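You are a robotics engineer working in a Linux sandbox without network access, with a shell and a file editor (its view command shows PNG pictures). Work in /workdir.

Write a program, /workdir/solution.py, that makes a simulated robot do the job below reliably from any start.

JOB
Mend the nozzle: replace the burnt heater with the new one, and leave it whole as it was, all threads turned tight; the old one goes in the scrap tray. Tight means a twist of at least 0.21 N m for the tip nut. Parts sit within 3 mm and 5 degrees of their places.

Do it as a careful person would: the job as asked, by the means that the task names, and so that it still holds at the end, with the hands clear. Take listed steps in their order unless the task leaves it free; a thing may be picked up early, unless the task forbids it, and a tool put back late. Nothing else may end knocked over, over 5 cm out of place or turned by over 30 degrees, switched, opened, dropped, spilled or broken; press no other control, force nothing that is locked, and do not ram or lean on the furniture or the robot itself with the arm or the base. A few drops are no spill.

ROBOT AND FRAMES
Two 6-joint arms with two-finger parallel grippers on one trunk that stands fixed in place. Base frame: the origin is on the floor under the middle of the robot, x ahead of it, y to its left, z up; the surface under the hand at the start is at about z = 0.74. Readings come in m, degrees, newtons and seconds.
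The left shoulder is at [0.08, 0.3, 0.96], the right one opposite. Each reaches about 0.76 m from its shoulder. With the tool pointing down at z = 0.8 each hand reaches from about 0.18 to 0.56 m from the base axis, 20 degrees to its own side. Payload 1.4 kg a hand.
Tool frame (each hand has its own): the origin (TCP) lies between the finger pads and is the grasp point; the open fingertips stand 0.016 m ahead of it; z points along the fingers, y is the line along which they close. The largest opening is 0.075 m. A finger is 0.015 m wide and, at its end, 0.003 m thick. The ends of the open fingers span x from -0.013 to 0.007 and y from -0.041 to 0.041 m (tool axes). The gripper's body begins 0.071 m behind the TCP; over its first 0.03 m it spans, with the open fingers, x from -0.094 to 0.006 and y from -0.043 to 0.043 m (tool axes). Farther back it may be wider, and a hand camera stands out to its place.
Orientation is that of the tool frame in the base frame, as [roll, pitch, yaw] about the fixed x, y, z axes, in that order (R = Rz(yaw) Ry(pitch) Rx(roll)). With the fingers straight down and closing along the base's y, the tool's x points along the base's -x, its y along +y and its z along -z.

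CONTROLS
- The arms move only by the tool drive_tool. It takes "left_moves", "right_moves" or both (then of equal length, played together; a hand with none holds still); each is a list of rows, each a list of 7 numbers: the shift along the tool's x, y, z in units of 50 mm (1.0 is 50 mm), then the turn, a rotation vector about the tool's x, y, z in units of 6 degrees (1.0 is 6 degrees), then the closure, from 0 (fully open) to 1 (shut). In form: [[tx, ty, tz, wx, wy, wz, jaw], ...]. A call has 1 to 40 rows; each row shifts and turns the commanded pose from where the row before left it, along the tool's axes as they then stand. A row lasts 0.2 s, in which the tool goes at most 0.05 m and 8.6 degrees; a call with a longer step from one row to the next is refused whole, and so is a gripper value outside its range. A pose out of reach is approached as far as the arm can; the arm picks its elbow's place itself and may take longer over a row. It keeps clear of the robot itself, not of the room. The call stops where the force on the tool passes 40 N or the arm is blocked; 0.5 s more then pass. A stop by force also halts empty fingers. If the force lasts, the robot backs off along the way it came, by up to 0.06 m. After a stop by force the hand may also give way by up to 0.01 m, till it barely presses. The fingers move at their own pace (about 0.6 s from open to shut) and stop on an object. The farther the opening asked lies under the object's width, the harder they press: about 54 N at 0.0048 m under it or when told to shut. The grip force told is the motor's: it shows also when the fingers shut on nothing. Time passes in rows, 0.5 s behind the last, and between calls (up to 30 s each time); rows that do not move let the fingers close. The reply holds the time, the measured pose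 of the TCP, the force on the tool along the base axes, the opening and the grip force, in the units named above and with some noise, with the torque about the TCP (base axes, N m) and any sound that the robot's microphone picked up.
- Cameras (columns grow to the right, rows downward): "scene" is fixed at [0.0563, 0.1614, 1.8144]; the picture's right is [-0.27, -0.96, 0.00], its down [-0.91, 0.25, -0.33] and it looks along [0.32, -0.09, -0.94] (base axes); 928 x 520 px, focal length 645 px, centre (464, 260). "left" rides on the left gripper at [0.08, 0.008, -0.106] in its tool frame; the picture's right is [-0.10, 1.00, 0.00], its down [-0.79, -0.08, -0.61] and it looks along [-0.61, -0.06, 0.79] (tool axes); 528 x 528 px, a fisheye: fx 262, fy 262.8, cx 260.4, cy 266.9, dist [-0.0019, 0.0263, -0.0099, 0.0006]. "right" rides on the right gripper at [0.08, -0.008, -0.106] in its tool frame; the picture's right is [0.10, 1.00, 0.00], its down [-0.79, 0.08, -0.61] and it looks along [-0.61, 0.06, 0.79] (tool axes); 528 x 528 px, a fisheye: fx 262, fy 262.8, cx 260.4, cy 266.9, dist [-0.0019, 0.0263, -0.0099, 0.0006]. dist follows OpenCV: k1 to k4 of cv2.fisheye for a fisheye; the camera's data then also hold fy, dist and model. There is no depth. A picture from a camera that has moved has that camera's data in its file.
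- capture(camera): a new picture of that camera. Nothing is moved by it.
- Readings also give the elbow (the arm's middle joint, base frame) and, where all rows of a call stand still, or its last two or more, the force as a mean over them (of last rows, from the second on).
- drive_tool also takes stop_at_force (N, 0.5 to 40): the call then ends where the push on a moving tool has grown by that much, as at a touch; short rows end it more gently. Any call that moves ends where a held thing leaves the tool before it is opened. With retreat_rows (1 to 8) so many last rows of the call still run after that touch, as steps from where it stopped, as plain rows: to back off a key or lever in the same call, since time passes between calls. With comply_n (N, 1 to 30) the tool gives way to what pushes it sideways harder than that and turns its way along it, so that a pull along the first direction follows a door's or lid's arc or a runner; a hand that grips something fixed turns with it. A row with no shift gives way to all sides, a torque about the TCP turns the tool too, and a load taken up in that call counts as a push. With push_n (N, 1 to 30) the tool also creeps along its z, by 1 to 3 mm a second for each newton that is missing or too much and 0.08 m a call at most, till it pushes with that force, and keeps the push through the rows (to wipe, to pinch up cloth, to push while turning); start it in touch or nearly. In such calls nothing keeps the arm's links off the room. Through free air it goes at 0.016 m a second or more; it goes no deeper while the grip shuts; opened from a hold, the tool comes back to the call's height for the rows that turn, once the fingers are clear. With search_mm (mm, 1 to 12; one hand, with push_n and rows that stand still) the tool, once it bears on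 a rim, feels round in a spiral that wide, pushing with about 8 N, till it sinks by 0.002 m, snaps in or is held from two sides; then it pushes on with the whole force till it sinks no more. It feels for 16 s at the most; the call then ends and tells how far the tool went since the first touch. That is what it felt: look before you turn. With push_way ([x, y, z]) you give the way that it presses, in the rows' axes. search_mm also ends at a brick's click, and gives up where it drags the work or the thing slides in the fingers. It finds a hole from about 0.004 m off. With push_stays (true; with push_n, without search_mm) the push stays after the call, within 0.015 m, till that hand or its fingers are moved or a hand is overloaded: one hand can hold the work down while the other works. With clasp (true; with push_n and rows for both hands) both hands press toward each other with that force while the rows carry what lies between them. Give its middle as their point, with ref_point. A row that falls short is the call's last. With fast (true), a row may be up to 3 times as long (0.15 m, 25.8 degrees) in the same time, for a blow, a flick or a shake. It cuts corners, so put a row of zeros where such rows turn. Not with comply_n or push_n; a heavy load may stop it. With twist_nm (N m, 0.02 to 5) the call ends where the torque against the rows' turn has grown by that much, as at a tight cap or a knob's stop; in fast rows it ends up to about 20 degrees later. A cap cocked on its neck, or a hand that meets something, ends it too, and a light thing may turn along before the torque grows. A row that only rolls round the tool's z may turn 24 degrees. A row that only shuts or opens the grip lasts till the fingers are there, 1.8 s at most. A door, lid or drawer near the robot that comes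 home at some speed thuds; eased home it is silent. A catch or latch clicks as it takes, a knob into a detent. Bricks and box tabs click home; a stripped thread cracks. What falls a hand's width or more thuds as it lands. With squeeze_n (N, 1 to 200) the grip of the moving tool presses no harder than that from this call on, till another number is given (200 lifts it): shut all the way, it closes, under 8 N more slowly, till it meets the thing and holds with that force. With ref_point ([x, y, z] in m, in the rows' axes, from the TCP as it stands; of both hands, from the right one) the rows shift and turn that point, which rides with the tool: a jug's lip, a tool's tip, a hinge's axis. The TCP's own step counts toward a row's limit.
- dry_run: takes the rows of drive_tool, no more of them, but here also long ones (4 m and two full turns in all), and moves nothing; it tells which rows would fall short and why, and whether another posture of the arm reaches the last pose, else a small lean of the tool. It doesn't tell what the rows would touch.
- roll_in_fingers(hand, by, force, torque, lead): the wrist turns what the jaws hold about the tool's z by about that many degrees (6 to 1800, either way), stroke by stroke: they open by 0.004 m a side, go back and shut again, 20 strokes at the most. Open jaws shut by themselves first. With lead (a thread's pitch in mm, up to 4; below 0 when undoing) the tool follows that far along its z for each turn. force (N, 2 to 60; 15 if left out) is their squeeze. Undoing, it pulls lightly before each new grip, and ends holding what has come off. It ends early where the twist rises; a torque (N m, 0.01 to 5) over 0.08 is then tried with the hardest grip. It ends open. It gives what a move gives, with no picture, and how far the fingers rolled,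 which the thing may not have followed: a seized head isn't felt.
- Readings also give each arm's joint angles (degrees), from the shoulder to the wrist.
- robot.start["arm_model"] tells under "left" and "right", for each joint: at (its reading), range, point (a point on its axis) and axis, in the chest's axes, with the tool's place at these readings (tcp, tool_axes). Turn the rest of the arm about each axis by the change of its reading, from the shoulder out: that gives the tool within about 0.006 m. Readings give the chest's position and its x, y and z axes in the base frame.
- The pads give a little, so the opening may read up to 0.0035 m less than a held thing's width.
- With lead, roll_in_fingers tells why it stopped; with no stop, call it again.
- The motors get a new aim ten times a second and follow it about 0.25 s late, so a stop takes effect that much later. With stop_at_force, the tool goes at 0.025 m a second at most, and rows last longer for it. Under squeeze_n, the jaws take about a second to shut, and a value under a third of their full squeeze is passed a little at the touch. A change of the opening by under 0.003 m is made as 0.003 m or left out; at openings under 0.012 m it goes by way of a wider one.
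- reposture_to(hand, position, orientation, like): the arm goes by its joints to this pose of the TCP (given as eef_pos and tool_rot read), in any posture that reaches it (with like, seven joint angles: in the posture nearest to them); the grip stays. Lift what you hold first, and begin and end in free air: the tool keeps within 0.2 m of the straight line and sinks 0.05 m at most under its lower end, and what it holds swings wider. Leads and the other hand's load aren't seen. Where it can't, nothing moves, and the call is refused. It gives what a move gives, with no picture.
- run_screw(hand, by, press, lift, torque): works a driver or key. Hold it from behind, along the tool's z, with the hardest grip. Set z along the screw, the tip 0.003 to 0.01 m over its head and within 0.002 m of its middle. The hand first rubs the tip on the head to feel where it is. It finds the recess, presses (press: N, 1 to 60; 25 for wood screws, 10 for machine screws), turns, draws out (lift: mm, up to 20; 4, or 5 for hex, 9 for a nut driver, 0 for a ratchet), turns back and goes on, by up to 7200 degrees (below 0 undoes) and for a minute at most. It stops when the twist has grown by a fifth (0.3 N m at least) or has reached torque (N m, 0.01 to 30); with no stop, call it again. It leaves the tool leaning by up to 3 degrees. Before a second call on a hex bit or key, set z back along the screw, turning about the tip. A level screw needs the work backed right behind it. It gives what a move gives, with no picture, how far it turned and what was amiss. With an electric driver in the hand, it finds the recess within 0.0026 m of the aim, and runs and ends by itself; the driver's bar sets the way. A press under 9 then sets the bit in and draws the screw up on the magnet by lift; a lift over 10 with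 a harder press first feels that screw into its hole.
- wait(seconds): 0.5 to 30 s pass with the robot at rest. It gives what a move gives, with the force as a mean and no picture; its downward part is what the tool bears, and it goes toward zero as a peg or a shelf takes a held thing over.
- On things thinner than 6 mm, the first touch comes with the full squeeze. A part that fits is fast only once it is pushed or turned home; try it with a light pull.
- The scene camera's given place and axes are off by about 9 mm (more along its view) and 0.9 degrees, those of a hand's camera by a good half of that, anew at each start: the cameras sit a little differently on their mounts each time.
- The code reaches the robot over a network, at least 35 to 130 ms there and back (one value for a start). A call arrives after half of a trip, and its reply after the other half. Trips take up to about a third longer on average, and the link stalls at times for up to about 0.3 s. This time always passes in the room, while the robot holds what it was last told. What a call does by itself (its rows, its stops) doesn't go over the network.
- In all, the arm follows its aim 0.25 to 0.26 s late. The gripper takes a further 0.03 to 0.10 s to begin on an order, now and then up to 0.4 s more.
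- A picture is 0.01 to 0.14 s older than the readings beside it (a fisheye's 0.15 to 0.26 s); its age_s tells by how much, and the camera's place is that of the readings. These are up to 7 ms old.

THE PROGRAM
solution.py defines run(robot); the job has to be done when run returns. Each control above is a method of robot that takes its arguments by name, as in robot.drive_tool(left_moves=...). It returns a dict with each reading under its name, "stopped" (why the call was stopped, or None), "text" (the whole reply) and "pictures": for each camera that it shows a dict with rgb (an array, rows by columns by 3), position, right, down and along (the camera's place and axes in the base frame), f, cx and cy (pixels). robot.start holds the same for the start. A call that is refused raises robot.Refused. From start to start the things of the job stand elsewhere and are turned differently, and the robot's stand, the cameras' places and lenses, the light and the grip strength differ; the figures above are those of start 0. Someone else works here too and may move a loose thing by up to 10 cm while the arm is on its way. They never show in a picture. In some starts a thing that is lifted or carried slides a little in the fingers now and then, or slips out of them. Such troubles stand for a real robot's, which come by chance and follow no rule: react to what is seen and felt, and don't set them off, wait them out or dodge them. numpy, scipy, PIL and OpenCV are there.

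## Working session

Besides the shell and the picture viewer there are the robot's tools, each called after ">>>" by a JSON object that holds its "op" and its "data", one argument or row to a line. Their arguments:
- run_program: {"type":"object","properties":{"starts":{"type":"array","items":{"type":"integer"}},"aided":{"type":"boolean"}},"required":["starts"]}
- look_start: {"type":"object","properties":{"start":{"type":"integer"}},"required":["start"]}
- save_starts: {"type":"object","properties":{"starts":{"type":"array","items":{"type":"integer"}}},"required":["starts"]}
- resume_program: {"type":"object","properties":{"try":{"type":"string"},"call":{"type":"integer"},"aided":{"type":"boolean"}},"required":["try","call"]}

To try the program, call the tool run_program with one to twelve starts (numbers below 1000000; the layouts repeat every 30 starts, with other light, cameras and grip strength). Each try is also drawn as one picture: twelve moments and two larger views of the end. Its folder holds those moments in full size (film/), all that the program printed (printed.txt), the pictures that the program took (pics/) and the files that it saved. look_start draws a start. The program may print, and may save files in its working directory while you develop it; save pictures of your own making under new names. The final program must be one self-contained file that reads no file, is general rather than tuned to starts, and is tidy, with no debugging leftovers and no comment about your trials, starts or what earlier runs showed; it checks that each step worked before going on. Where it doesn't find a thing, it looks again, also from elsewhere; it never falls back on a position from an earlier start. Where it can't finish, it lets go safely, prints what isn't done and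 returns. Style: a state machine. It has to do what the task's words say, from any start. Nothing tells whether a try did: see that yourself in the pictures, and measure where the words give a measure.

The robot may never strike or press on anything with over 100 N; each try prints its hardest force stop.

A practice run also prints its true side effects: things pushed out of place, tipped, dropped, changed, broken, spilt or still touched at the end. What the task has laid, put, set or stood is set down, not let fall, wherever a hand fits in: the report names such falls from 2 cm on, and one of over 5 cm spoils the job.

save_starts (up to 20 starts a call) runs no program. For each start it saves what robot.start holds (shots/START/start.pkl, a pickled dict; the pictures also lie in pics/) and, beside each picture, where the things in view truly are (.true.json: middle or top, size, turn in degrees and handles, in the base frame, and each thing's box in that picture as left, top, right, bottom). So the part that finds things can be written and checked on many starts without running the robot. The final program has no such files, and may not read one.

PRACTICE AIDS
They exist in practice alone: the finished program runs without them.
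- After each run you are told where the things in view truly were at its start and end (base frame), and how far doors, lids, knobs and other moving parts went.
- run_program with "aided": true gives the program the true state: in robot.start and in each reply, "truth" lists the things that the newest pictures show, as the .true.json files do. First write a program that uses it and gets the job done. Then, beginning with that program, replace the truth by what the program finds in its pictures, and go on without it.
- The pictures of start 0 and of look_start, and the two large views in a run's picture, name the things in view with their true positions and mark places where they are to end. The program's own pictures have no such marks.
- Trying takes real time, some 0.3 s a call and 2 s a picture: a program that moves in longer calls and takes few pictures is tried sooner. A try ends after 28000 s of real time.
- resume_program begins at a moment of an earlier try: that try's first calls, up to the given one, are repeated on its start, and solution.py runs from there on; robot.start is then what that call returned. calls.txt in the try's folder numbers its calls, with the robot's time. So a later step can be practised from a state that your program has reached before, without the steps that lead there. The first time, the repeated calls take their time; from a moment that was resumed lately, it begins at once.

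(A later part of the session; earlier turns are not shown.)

View /workdir/pics/a.png

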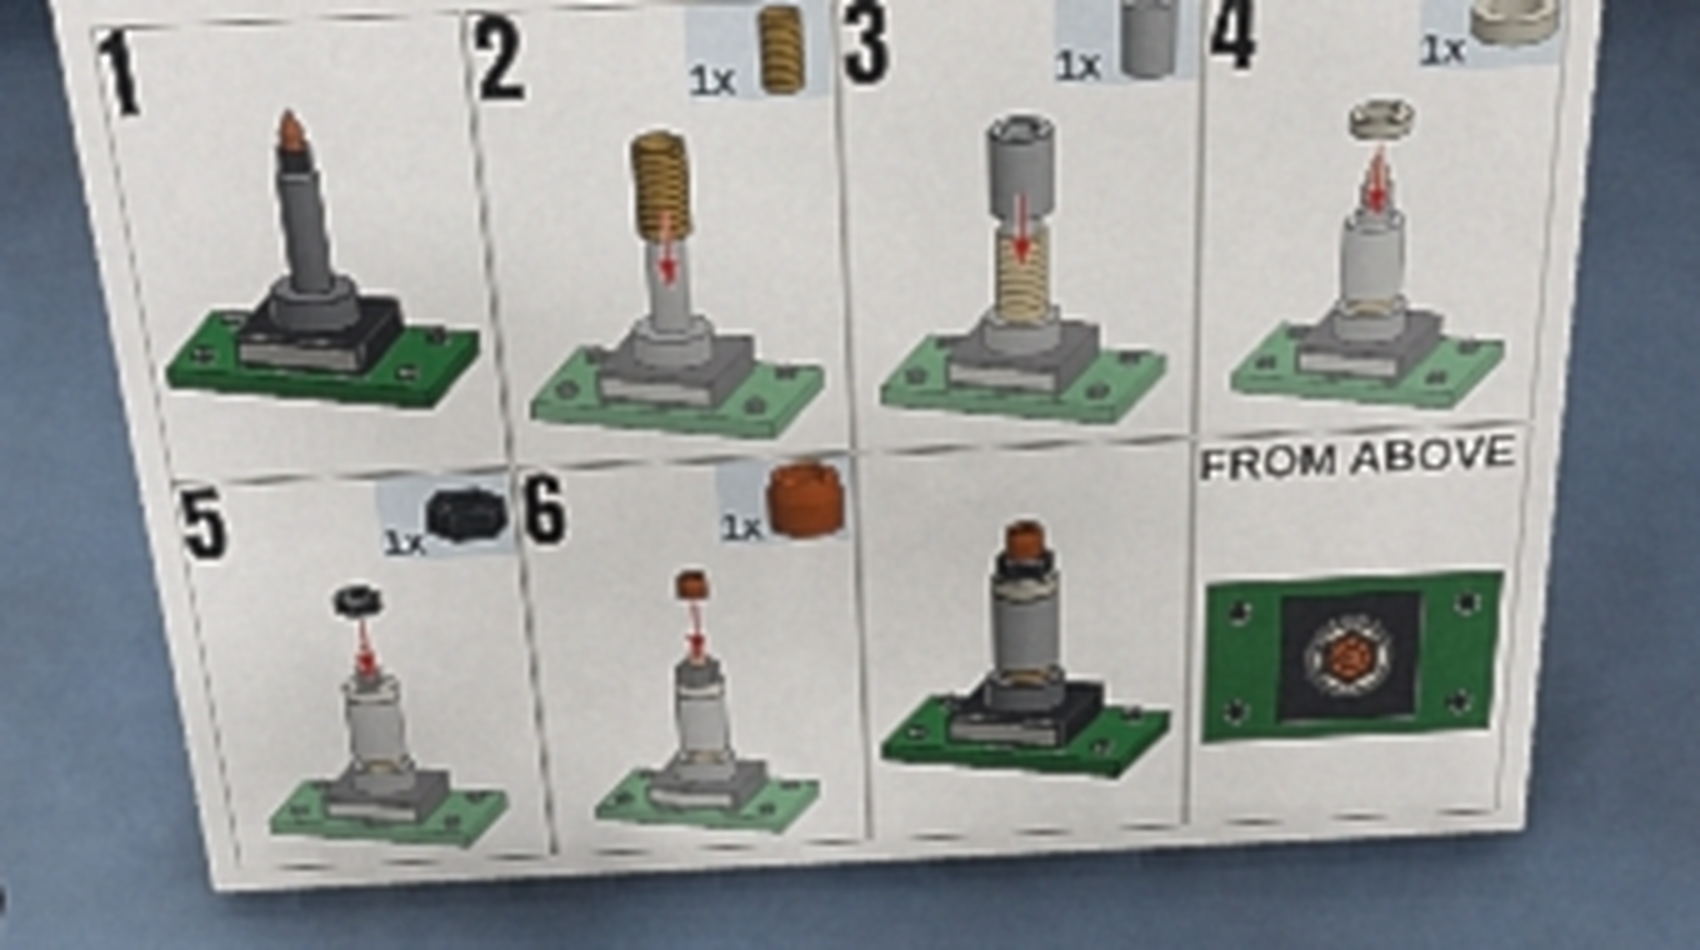

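View /workdir/pics/b.png

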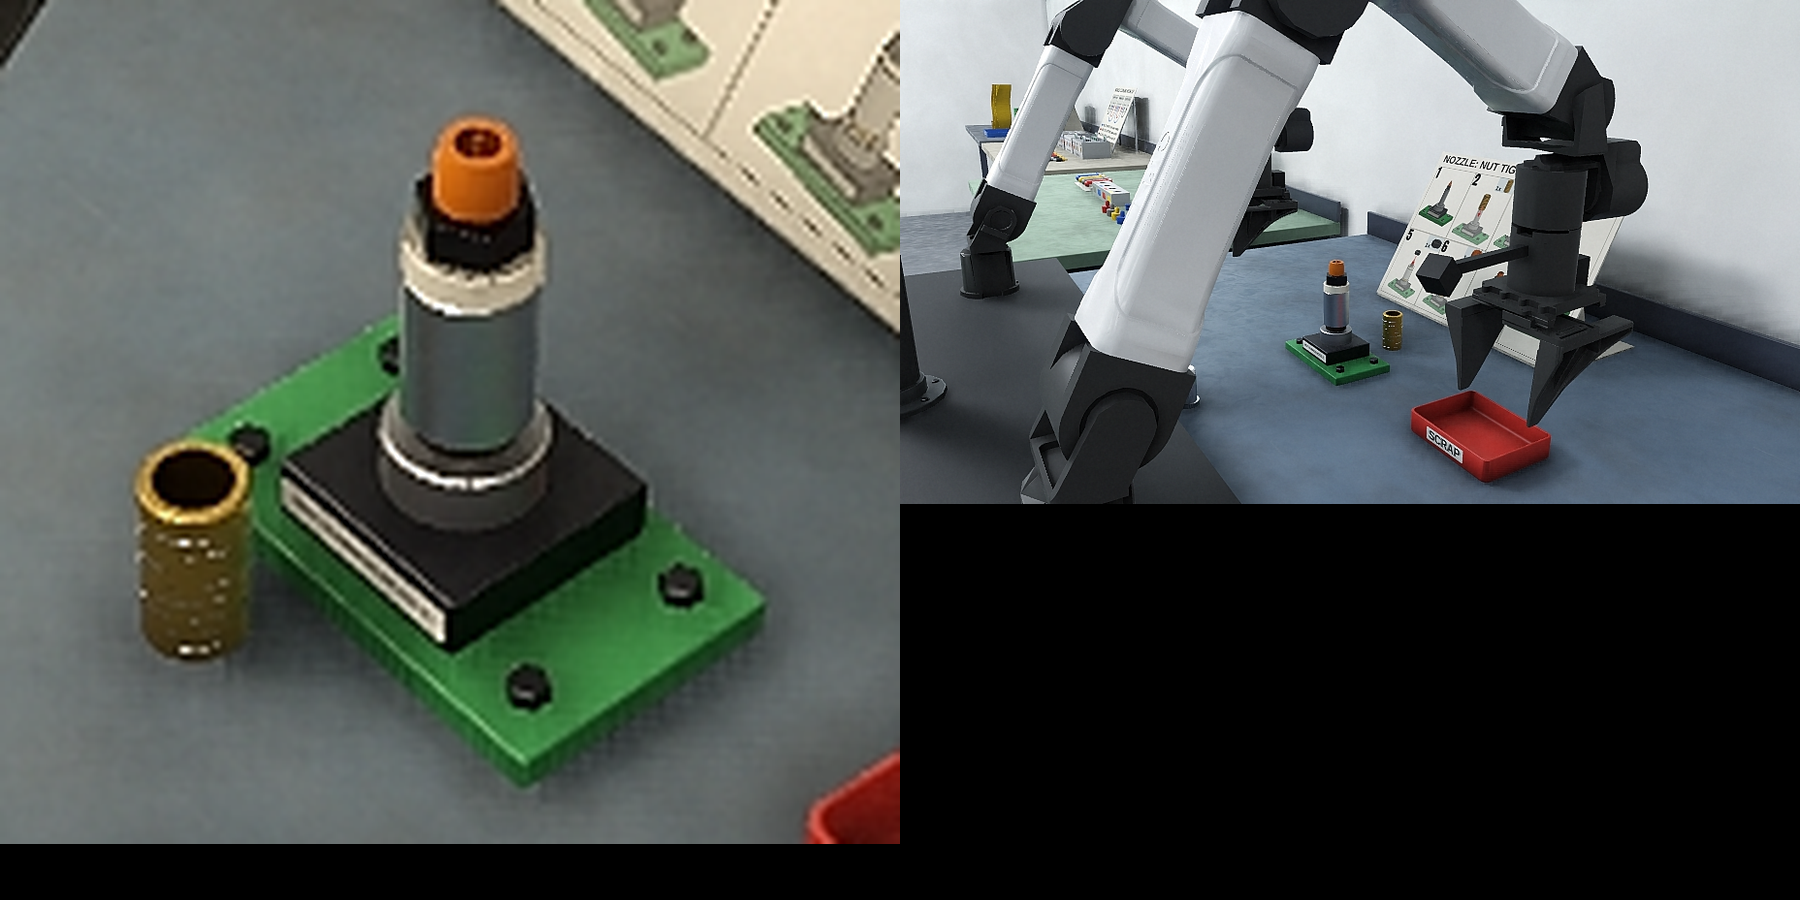

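```bash
mkdir -p /workdir/dev && cd /workdir/dev && cat > lib0.py <<'E'
import math, pickle, time
import numpy as np
import cv2
from scipy.spatial.transform import Rotation as Rot

def T_of(p, R):
    T = np.eye(4); T[:3, :3] = R; T[:3, 3] = p
    return T
def rpy(a): return Rot.from_euler('xyz', a, degrees=True).as_matrix()
def Rz(d): return Rot.from_euler('z', d, degrees=True).as_matrix()
def Ry(d): return Rot.from_euler('y', d, degrees=True).as_matrix()
def Rx(d): return Rot.from_euler('x', d, degrees=True).as_matrix()
DOWN = np.diag([-1., 1., -1.])
def tool_R(yaw, tilt=0.):
    return Rz(yaw) @ Ry(-tilt) @ DOWN
def rv(R): return np.degrees(Rot.from_matrix(R).as_rotvec())
np.set_printoptions(precision=4, suppress=True, linewidth=200)
LOG = []
class Arm:
    def __init__(s, robot, side):
        s.robot, s.side = robot, side
        s.take(robot.start)
        s.cmd = s.T.copy(); s.jaw = 0.
    def take(s, r):
        s.r = r
        s.T = T_of(r[s.side + '_eef_pos'], rpy(r[s.side + '_tool_rot']))
        s.q = np.array(r[s.side + '_joint angles']); s.F = np.array(r[s.side + '_wrist_force']); s.M = np.array(r[s.side + '_torque'])
        s.gap = r[s.side + '_finger_gap']
        return r
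    def rows(s, goal, step=0.03, turn=7., jaw=None):
        if jaw is not None: s.jaw = jaw
        a = s.cmd
        d = goal[:3, 3] - a[:3, 3]; w = rv(a[:3, :3].T @ goal[:3, :3])
        n = max(1, math.ceil(np.linalg.norm(d) / step), math.ceil(np.linalg.norm(w) / turn))
        out = []; R = a[:3, :3]; dR = Rot.from_rotvec(w / n, degrees=True).as_matrix()
        for i in range(n):
            out.append([*map(float, R.T @ d / n / 0.05), *map(float, w / n / 6), s.jaw]); R = R @ dR
        return out
    def drive(s, rows, **k):
        return s.take(s.robot.drive_tool(**{s.side + '_moves': rows}, **k))
    def go(s, goal, step=0.03, turn=7., jaw=None, hold=0, **k):
        rows = s.rows(goal, step, turn, jaw) + [[0.] * 6 + [s.jaw]] * hold
        for i in range(0, len(rows), 40):
            r = s.drive(rows[i:i + 40], **k)
        s.cmd = goal.copy()
        return r
    def show(s, tag=''):
        e = (s.T[:3, 3] - s.cmd[:3, 3]) * 1000; w = rv(s.T[:3, :3] @ s.cmd[:3, :3].T)
        print(f"{tag} t={s.r['clock']:.1f} p={s.T[:3,3]} err={e.round(1)} w={w.round(1)} F={s.F} M={s.M} gap={s.gap} g={s.r[s.side+'_grip_force']} q={s.q} stop={s.r['stopped']}")
    def snap(s, tag='', cam=None):
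        cam = cam or s.side
        r = s.robot.capture(camera=cam)
        LOG.append(dict(tag=tag, cam=cam, r=r))
        return r
def save():
    pickle.dump(LOG, open('log.pkl', 'wb'))
E
cat > e1.py <<'E'
def run(robot):
    L = Arm(robot, 'left')
    LOG.append(dict(tag='start', cam=None, r=robot.start))
    t0 = time.time()
    r = L.drive([[0]*7]*2); L.show('zero'); print(r.keys()); print(r['text']); print(r['pictures'].keys(), time.time()-t0)
    for i in range(3):
        L.drive([[0]*7]*2); L.show('zero')
    g = L.cmd.copy(); g[2, 3] = 0.96
    L.go(g); L.show('up')
    L.drive([[0]*7]*2); L.show('zero')
    for i in range(4):
        g = L.cmd.copy(); g[0, 3] += 0.002
        L.go(g); L.show('x+2')
    for i in range(4):
        g = L.cmd.copy(); g[1, 3] -= 0.002
        L.go(g); L.show('y-2')
    for i in range(4):
        g = L.cmd.copy(); g[2, 3] -= 0.002
        L.go(g); L.show('z-2')
    for p, yaw, tilt in [((0.40,0.14,0.96),-25,10),((0.44,0.12,0.93),-25,20),((0.48,0.10,0.93),-25,20),((0.48,0.10,0.92),-25,35),((0.48,0.10,0.92),-25,50),((0.48,0.10,0.92),20,20),((0.48,0.10,0.92),60,0),((0.48,0.10,0.92),-25,10),((0.48,0.10,0.92),-70,10),((0.48,0.10,0.92),-110,0)]:
        r = L.go(T_of(p, tool_R(yaw, tilt)), hold=1); L.show(str((p,yaw,tilt)))
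        t0 = time.time()
        r = L.snap(); print(time.time()-t0)
    print(r['text'], r.keys())
    print(robot.dry_run(left_moves=[[0,0,-3,0,0,0,0]])['text'])
    save()
E
cat lib0.py e1.py > ../solution.py
```

```text
(no output)
```

>>> {"op": "run_program", "data": {
  "starts": [0],
  "aided": true
}}

```text
start 0: the program ran to its end; ended at 39 s after 39 calls; force stops 0; side effects: none; picture: runs/003_start0/film.png
truly, at the start (base frame, m): new heater middle [0.28, -0.023, 0.768], turned -23.0 degrees; shield tube middle [0.48, 0.1, 0.823], turned -90.0 degrees; insulating ring middle [0.48, 0.1, 0.853], turned -90.0 degrees; tip nut middle [0.48, 0.1, 0.865], turned -90.0 degrees; tip cap middle [0.48, 0.1, 0.881], turned -90.0 degrees; burnt heater middle [0.48, 0.1, 0.817], turned -90.0 degrees; scrap top [0.5, -0.18, 0.744], turned -90.0 degrees; scrap tray middle [0.5, -0.18, 0.754], turned -90.0 degrees; core middle [0.249, 0.08, 0.764], turned -78.0 degrees; leaflet middle [0.758, 0.129, 0.873], turned -99.0 degrees
truly, at the end (base frame, m): new heater middle [0.28, -0.023, 0.768], turned -23.0 degrees; shield tube middle [0.48, 0.1, 0.823], turned -90.0 degrees; insulating ring middle [0.48, 0.1, 0.853], turned -90.0 degrees; tip nut middle [0.48, 0.1, 0.865], turned -90.0 degrees; tip cap middle [0.48, 0.1, 0.881], turned -90.0 degrees; burnt heater middle [0.48, 0.1, 0.817], turned -90.0 degrees; scrap top [0.5, -0.18, 0.744], turned -90.0 degrees; scrap tray middle [0.5, -0.18, 0.754], turned -90.0 degrees; core middle [0.249, 0.08, 0.764], turned -78.0 degrees; leaflet middle [0.758, 0.129, 0.873], turned -99.0 degrees
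] w=[0.1 0.6 0.1] F=[-0.5  0.7 -1.1] M=[ 0.04 -0.01 -0.03] gap=0.075 g=0.1 q=[25.2 23.   0.  80.2 67.4 89.9  0.3] stop=None
1.1617283821105957
((0.44, 0.12, 0.93), -25, 20) t=20.5 p=[0.4387 0.1208 0.9345] err=[-1.3  0.8  4.5] w=[-0.3 -0.3  0. ] F=[-1.5  1.8 -0.5] M=[-0.03 -0.02 -0.03] gap=0.075 g=0.1 q=[25.3 23.6  0.  86.4 49.7 89.9  0.3] stop=None
0.8569440841674805
((0.48, 0.1, 0.93), -25, 20) t=21.9 p=[0.4789 0.1011 0.9339] err=[-1.1  1.1  3.9] w=[-0.5 -0.4 -0. ] F=[-1.4  1.3 -1.2] M=[ 0.    0.01 -0.01] gap=0.075 g=0.1 q=[25.3 34.1  0.  70.7 54.6 89.9  0.4] stop=None
0.8705737590789795
((0.48, 0.1, 0.92), -25, 35) t=23.5 p=[0.4792 0.1006 0.9147] err=[-0.8  0.6 -5.3] w=[-0.   0.8 -0. ] F=[ 0.4 -0.2 -0.1] M=[ 0.   -0.01 -0.02] gap=0.075 g=0.1 q=[25.3 22.6  0.  96.2 26.9 89.9  0.5] stop=None
0.9334022998809814
((0.48, 0.1, 0.92), -25, 50) t=25.1 p=[0.4805 0.1011 0.9151] err=[ 0.5  1.1 -4.9] w=[0.1 1.1 0.1] F=[ 1.7 -1.3  0. ] M=[ 0.02  0.07 -0.02] gap=0.075 g=0.1 q=[ 25.3  14.4   0.  115.2   1.4  90.    0.6] stop=None
0.7620193958282471
((0.48, 0.1, 0.92), 20, 20) t=27.8 p=[0.4777 0.0975 0.9235] err=[-2.3 -2.5  3.5] w=[-0.3 -0.3 -0.5] F=[-2.8  0.8 -0.7] M=[-0.01 -0.01 -0.06] gap=0.075 g=0.1 q=[ 27.2  37.7   0.   66.7  61.2 104.3  44.9] stop=None
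1.0629565715789795
((0.48, 0.1, 0.92), 60, 0) t=30.2 p=[0.48   0.1009 0.924 ] err=[0.  0.9 4. ] w=[ 0.2 -0.7 -0.5] F=[-2.5  1.3 -1. ] M=[ 0.05 -0.03  0.03] gap=0.075 g=0.0 q=[20.2 48.4  0.  48.6 82.3 90.4 79.6] stop=None
0.9089398384094238
((0.48, 0.1, 0.92), -25, 10) t=33.8 p=[0.4802 0.1025 0.9126] err=[ 0.2  2.5 -7.4] w=[0.8 0.8 0.7] F=[-0.3  0.3  0.1] M=[ 0.03 -0.01  0.01] gap=0.075 g=0.0 q=[25.3 49.1  0.  49.3 72.8 90.5  0.8] stop=None
1.0671555995941162
((0.48, 0.1, 0.92), -70, 10) t=36.3 p=[0.4822 0.1022 0.9132] err=[ 2.2  2.2 -6.8] w=[0.4 0.1 0.8] F=[ 3.8 -1.4 -0.2] M=[0.01 0.02 0.05] gap=0.075 g=0.2 q=[ 26.4  48.5   0.   50.   74.4  83.5 -42.4] stop=None
0.8642833232879639
((0.48, 0.1, 0.92), -110, 0) t=38.5 p=[0.4805 0.1005 0.92  ] err=[0.5 0.5 0. ] w=[-0.5  0.1  0.5] F=[-0.9  0.  -0.1] M=[-0.02  0.04  0.01] gap=0.075 g=0.1 q=[ 30.5  49.3   0.   47.9  82.5  89.5 -78.9] stop=None
1.1235485076904297
taken dict_keys(['stopped', 'text', 'taken', 'truth', 'pictures'])
left hand would fall short: row 1 (row 1: joint 4 at its end (1 is at the shoulder); short by 0.13 m and 0.0 degrees; no clear posture reaches the last pose from here; it does with the tool turned by [13.0, -27.0, 0.0] degrees about the base axes)
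```

```bash
cd /workdir/runs/003_start0; ls . pics; head -c 4500 printed.txt; python3 - <<'E'
from PIL import Image
import glob
fs=sorted(glob.glob('pics/*left.png'))
print(fs)
fs=fs[-10:]
W=Image.new('RGB',(528*4,528*3))
for i,f in enumerate(fs): W.paste(Image.open(f),((i%4)*528,(i//4)*528))
W.save('/workdir/pics/a.png')
E
```

```text
.:
calls.txt
film
film.png
log.pkl
pics
printed.txt
solution.py

pics:
000_left.json
000_left.png
000_right.json
000_right.png
000_scene.json
000_scene.png
023_left.json
023_left.png
025_left.json
025_left.png
028_left.json
028_left.png
030_left.json
030_left.png
032_left.json
032_left.png
035_left.json
035_left.png
037_left.json
037_left.png
040_left.json
040_left.png
042_left.json
042_left.png
044_left.json
044_left.png
zero t=1.1 p=[0.3956 0.2996 0.887 ] err=[ 0.  -0.2  0. ] w=[-0.  -0.  -0.1] F=[-0.6  0.2  0.9] M=[0.02 0.05 0.  ] gap=0.075 g=0.0 q=[ 0.4 26.5  0.  93.1 60.5 90.5 -0.4] stop=None
dict_keys(['stopped', 'text', 'clock', 'left_eef_pos', 'left_tool_rot', 'left_wrist_force', 'left_mean force', 'left_torque', 'left_finger_gap', 'left_grip_force', 'left_joint angles', 'left_elbow', 'right_eef_pos', 'right_tool_rot', 'right_wrist_force', 'right_mean force', 'right_torque', 'right_finger_gap', 'right_grip_force', 'right_joint angles', 'right_elbow', "left joints allow a turn about the tool's z of", 'chest position', 'chest axes', 'truth', 'pictures'])
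clock: 1.1
left_eef_pos: [0.3956, 0.2996, 0.887]
left_tool_rot: [179.5, -0.2, 179.2]
left_wrist_force: [-0.6, 0.2, 0.9]
left_mean force: [0.01, -0.14, 0.25]
left_torque: [0.02, 0.05, 0.0]
left_finger_gap: 0.075
left_grip_force: 0.0
left_joint angles: [0.4, 26.5, 0.0, 93.1, 60.5, 90.5, -0.4]
left_elbow: [0.198, 0.299, 1.1959]
right_eef_pos: [0.3975, -0.3044, 0.885]
right_tool_rot: [-179.3, 0.4, 180.0]
right_wrist_force: [-0.4, 0.5, 0.0]
right_mean force: [-0.13, 0.19, -0.27]
right_torque: [-0.01, 0.01, 0.01]
right_finger_gap: 0.075
right_grip_force: 0.2
right_joint angles: [-0.4, 26.5, 0.0, 93.5, 59.5, 90.7, -0.3]
right_elbow: [0.1981, -0.301, 1.196]
left joints allow a turn about the tool's z of: [120.0, -120.0]
chest position: [-0.0001, 0.0, 0.96]
chest axes: [[1.0, 0.0, 0.0], [0.0, 1.0, 0.0], [0.0, 0.0, 1.0]]
dict_keys([]) 0.4168879985809326
zero t=2.1 p=[0.3956 0.2996 0.887 ] err=[ 0.  -0.2  0. ] w=[-0.  -0.  -0.1] F=[-0.5  0.5  0.8] M=[ 0.01 -0.02 -0.02] gap=0.075 g=0.1 q=[ 0.4 26.5  0.  93.1 60.5 90.5 -0.4] stop=None
zero t=3.2 p=[0.3956 0.2996 0.887 ] err=[ 0.  -0.2  0. ] w=[-0.  -0.  -0.1] F=[ 0.3 -0.6 -0.5] M=[ 0.05  0.   -0.02] gap=0.075 g=0.1 q=[ 0.4 26.5  0.  93.1 60.5 90.5 -0.4] stop=None
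zero t=4.2 p=[0.3956 0.2996 0.887 ] err=[ 0.  -0.2  0. ] w=[-0.  -0.  -0.1] F=[-0.8 -1.  -0.1] M=[ 0.02 -0.04 -0.03] gap=0.075 g=0.0 q=[ 0.4 26.5  0.  93.1 60.5 90.5 -0.4] stop=None
up t=5.5 p=[0.3932 0.2994 0.9514] err=[-2.4 -0.4 -8.6] w=[ 0.   1.  -0.1] F=[-1.1 -0.2 -0.8] M=[ 0.   -0.04 -0.04] gap=0.075 g=0.0 q=[ 0.4 24.6  0.  81.3 75.2 90.5 -0.4] stop=None
zero t=6.5 p=[0.3936 0.2996 0.9513] err=[-2.  -0.2 -8.7] w=[ 0.   0.9 -0.1] F=[-1.1  0.7 -0.3] M=[ 0.02 -0.02  0.  ] gap=0.075 g=0.0 q=[ 0.4 24.6  0.  81.3 75.2 90.5 -0.4] stop=None
x+2 t=7.4 p=[0.3964 0.2991 0.9548] err=[-1.2 -0.7 -5.2] w=[ 0.   0.3 -0.1] F=[-0.9  0.   0.2] M=[ 0.03 -0.03 -0.01] gap=0.075 g=0.0 q=[ 0.5 24.7  0.  80.2 75.6 90.5 -0.4] stop=None
x+2 t=8.3 p=[0.3984 0.2992 0.9576] err=[-1.2 -0.6 -2.4] w=[-0.  -0.2 -0.1] F=[-0.9  0.5 -0.8] M=[0.02 0.01 0.  ] gap=0.075 g=0.2 q=[ 0.4 24.7  0.  79.5 75.8 90.5 -0.4] stop=None
x+2 t=9.1 p=[0.4008 0.2993 0.9604] err=[-0.8 -0.5  0.4] w=[-0.  -0.7 -0.1] F=[-1.4 -0.1 -1.2] M=[-0.01 -0.02  0.02] gap=0.075 g=0.0 q=[ 0.4 24.8  0.  78.7 76.1 90.5 -0.4] stop=None
x+2 t=9.9 p=[0.4028 0.2994 0.9606] err=[-0.8 -0.4  0.6] w=[-0.  -0.6 -0.1] F=[-2.   0.2 -1.7] M=[ 0.   -0.06 -0.01] gap=0.075 g=0.1 q=[ 0.4 25.4  0.  77.8 76.5 90.5 -0.4] stop=None
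y-2 t=10.8 p=[0.4029 0.2983 0.9615] err=[-0.7  0.5  1.5] w=[-0.  -0.5 -0.2] F=[-2.4  0.6 -0.6] M=[ 0.03  0.   -0.01] gap=0.075 g=0.0 q=[ 0.6 25.4  0.  77.5 76.8 90.5 -0.3] stop=None
y-2 t=11.7 p=[0.4031 0.2979 0.9615] err=[-0.5  2.1  1.5] w=[-0.  -0.6 -0.2] F=[-2.4  0.3 -0.5] M=[ 0.01 -0.04  0.01] gap=0.075 g=0.0 q=[ 0.6 25.4  0.  77.5 76.7 90.5 -0.2] stop=None
y-2 t=12.6 p=[0.4031 0.2954 0.9618] err=[-0.5  1.6  1.8] w=[-0.  -0.6 -0.2] F=[-1.1  0.7 -0.4] M=[ 0.04 -0.01  0.02] gap=0.075 g=0.0 q=[ 1.  25.4  0.  77.5 76.7 90.5  0.1] stop=None
y-2 t=13.4 p=[0.403  0.2939 0.9617] err=[-0.6  2.1  1.7] w=[-0.  -0.5 -0.2] F=[-1.7  0.  -1.1] M=[ 0.   -0.02 -0.05] gap=0.075 g=0.1 q=[ 1.2 25.5  0.  77.4 76.8 90.5  0.4] stop=None
z-2 t=14.3 p=[0.4032 0.2938 0.9616] err=[-0.4  2.   3.6] w=[-0.  -0.5 -0.2] F=[-2.3  1.1  0.1] M=[ 0.    0.   -0.03] gap=0.075 g=0.1 q=[ 1.2 25.5  0.  77.5 76.7 90.5  0.4] stop=None
z-2 t=15.2 p=[0.4033 0.2937 0.9614] err=[-0.3  1.9  5.4] w=[-0.  -0.5 -0.2] F=[-0.4 -0.3 -0.6] M=[0.   0.03 0.  ] gap=0.075 g=0.1 q=[ 1.3 25.5  0.  77.5 76.7 90.5  0.4] stop=None
z-2 t=16.0 p=[0.4037 0.2937 0.9604] err=[0.1 1.9 6.4] w=[-0.  -0.7 -0.2] F=[-0.7  0.   0.8] M=[ 0.02  0.05 -0.02] gap=0.075 g=0.2 q=[ 1.3 25.5  0.  77.7 76.4 90.5  0.4] stop=None
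z-2 t=16.9 p=[0.4031 0.2938 0.9578] err=[-0.5  2.   5.8] w=[-0.  -0.5 -0.2] F=[0.3 1.  0.8] M=[-['pics/000_left.png', 'pics/023_left.png', 'pics/025_left.png', 'pics/028_left.png', 'pics/030_left.png', 'pics/032_left.png', 'pics/035_left.png', 'pics/037_left.png', 'pics/040_left.png', 'pics/042_left.png', 'pics/044_left.png']
```

View /workdir/pics/a.png

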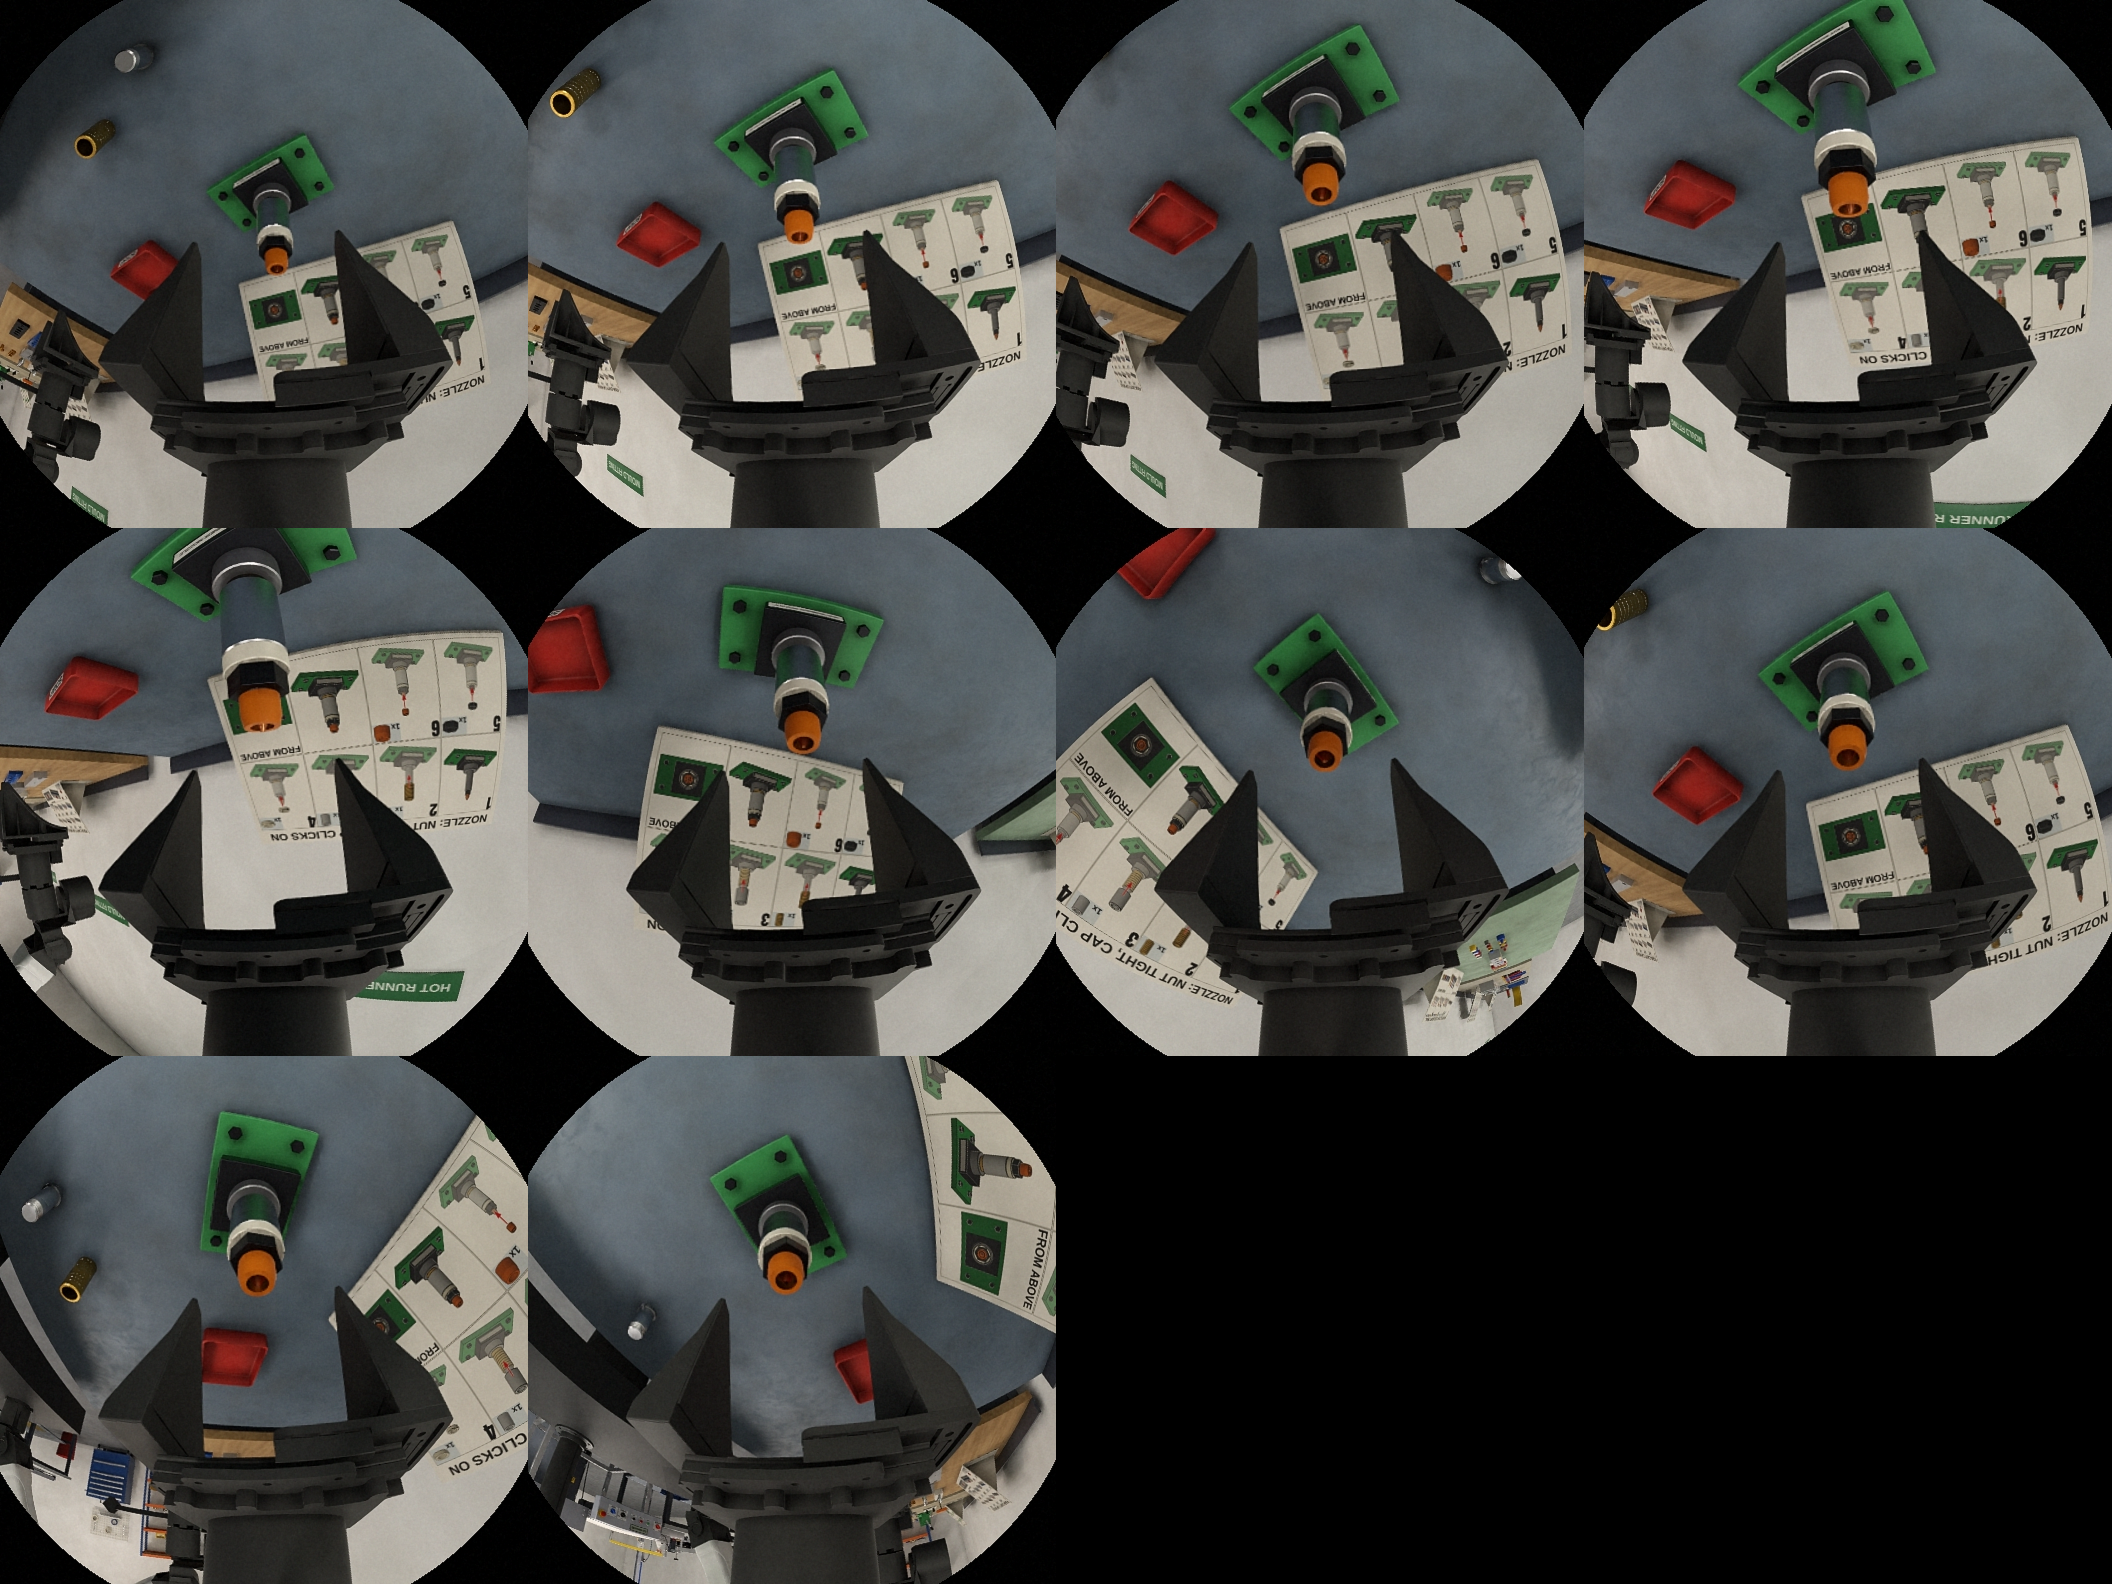

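```bash
cd /workdir/runs/003_start0; python3 - <<'E'
from PIL import Image
W=Image.new('RGB',(1900,1100))
W.paste(Image.open('pics/035_left.png').crop((180,40,370,240)).resize((950,1000),Image.BICUBIC),(0,0))
W.paste(Image.open('pics/030_left.png').crop((160,0,350,220)).resize((950,1100),Image.BICUBIC),(950,0))
W.save('/workdir/pics/a.png')
E
```

```text
(no output)
```

View /workdir/pics/a.png

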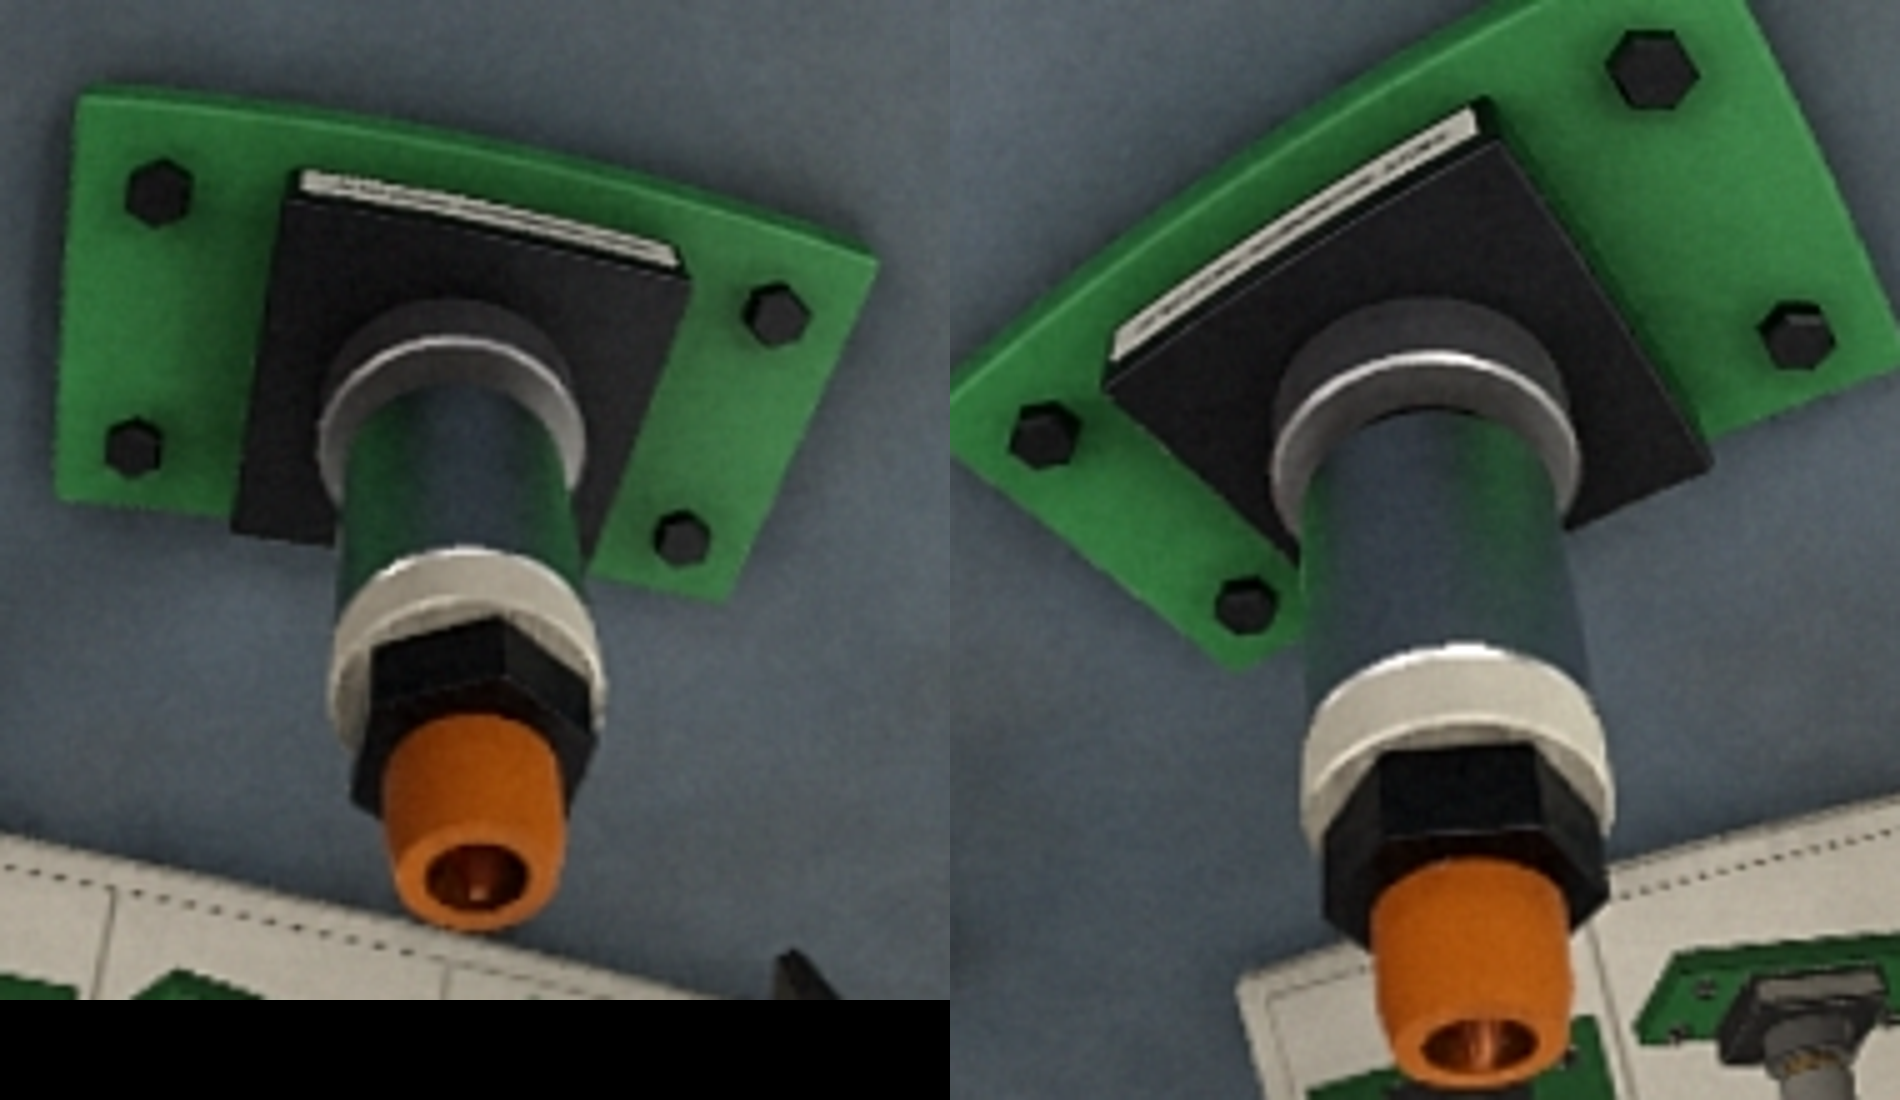

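```bash
cd /workdir/dev && cat > vis0.py <<'E'
import numpy as np, cv2, pickle, json
from scipy.spatial.transform import Rotation as Rot
class Cam:
    def __init__(s, pic):
        s.rgb = np.ascontiguousarray(pic['rgb'])
        s.T = np.eye(4)
        R = np.array([pic['right'], pic['down'], pic['along']], float).T
        s.T[:3, :3] = Rot.from_matrix(R).as_matrix(); s.T[:3, 3] = pic['position']
        s.f = np.array([pic['f'], pic.get('fy', pic['f'])]); s.c = np.array([pic['cx'], pic['cy']])
        s.k = np.array(pic['dist']) if pic.get('model') == 'fisheye' else None
    def pix(s, P, T=None):
        T = s.T if T is None else T
        return s.pix_cam((np.asarray(P) - T[:3, 3]) @ T[:3, :3])
    def pix_cam(s, Q):
        if s.k is None:
            return Q[..., :2] / Q[..., 2:] * s.f + s.c
        r = np.hypot(Q[..., 0], Q[..., 1]) + 1e-12
        th = np.arctan2(r, Q[..., 2]); t2 = th * th
        d = th * (1 + t2 * (s.k[0] + t2 * (s.k[1] + t2 * (s.k[2] + t2 * s.k[3]))))
        return Q[..., :2] * (d / r)[..., None] * s.f + s.c
    def ray_cam(s, uv):
        m = (np.asarray(uv, float) - s.c) / s.f
        if s.k is None:
            v = np.concatenate([m, np.ones_like(m[..., :1])], -1)
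            return v / np.linalg.norm(v, axis=-1, keepdims=True)
        d = np.linalg.norm(m, axis=-1) + 1e-12; th = d.copy()
        for _ in range(8):
            t2 = th * th
            th = d / (1 + t2 * (s.k[0] + t2 * (s.k[1] + t2 * (s.k[2] + t2 * s.k[3]))))
        return np.concatenate([m * (np.sin(th) / d)[..., None], np.cos(th)[..., None]], -1)
    def hit(s, uv, z, T=None):
        T = s.T if T is None else T
        v = s.ray_cam(uv) @ T[:3, :3].T
        return T[:3, 3] + v * ((z - T[2, 3]) / v[..., 2:])
def truth(i):
    d={}
    for c in ['scene','left','right']:
        for x in json.load(open(f'/workdir/shots/{i}/pics/000_{c}.true.json'))['things']: d[x['name']]=x
    return d
def start(i): return pickle.load(open(f'/workdir/shots/{i}/start.pkl','rb'))
def rect(cam, c, z, half=0.09, n=540, T=None):
    a=(np.arange(n)+.5)/n*2*half-half
    X,Y=np.meshgrid(-a,-a,indexing='ij')
    P=np.stack([X+c[0],Y+c[1],np.full_like(X,z)],-1)
    uv=cam.pix(P,T).astype(np.float32)
    return cv2.remap(cam.rgb,uv[...,0],uv[...,1],cv2.INTER_CUBIC)
E
python3 - <<'E'
from vis0 import *
ims=[]
for i in [11,16,2,6,17,1]:
    cam=Cam(start(i)['pictures']['scene']); c=truth(i)['tip cap']['centre']
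    im=rect(cam,c,0.75)
    for k in range(0,540,30):
        im[k,::3]=255; im[::3,k]=255
    ims.append(im)
cv2.imwrite('/workdir/pics/a.png',np.vstack([np.hstack(ims[:3]),np.hstack(ims[3:])])[...,::-1])
E
```

```text
(no output)
```

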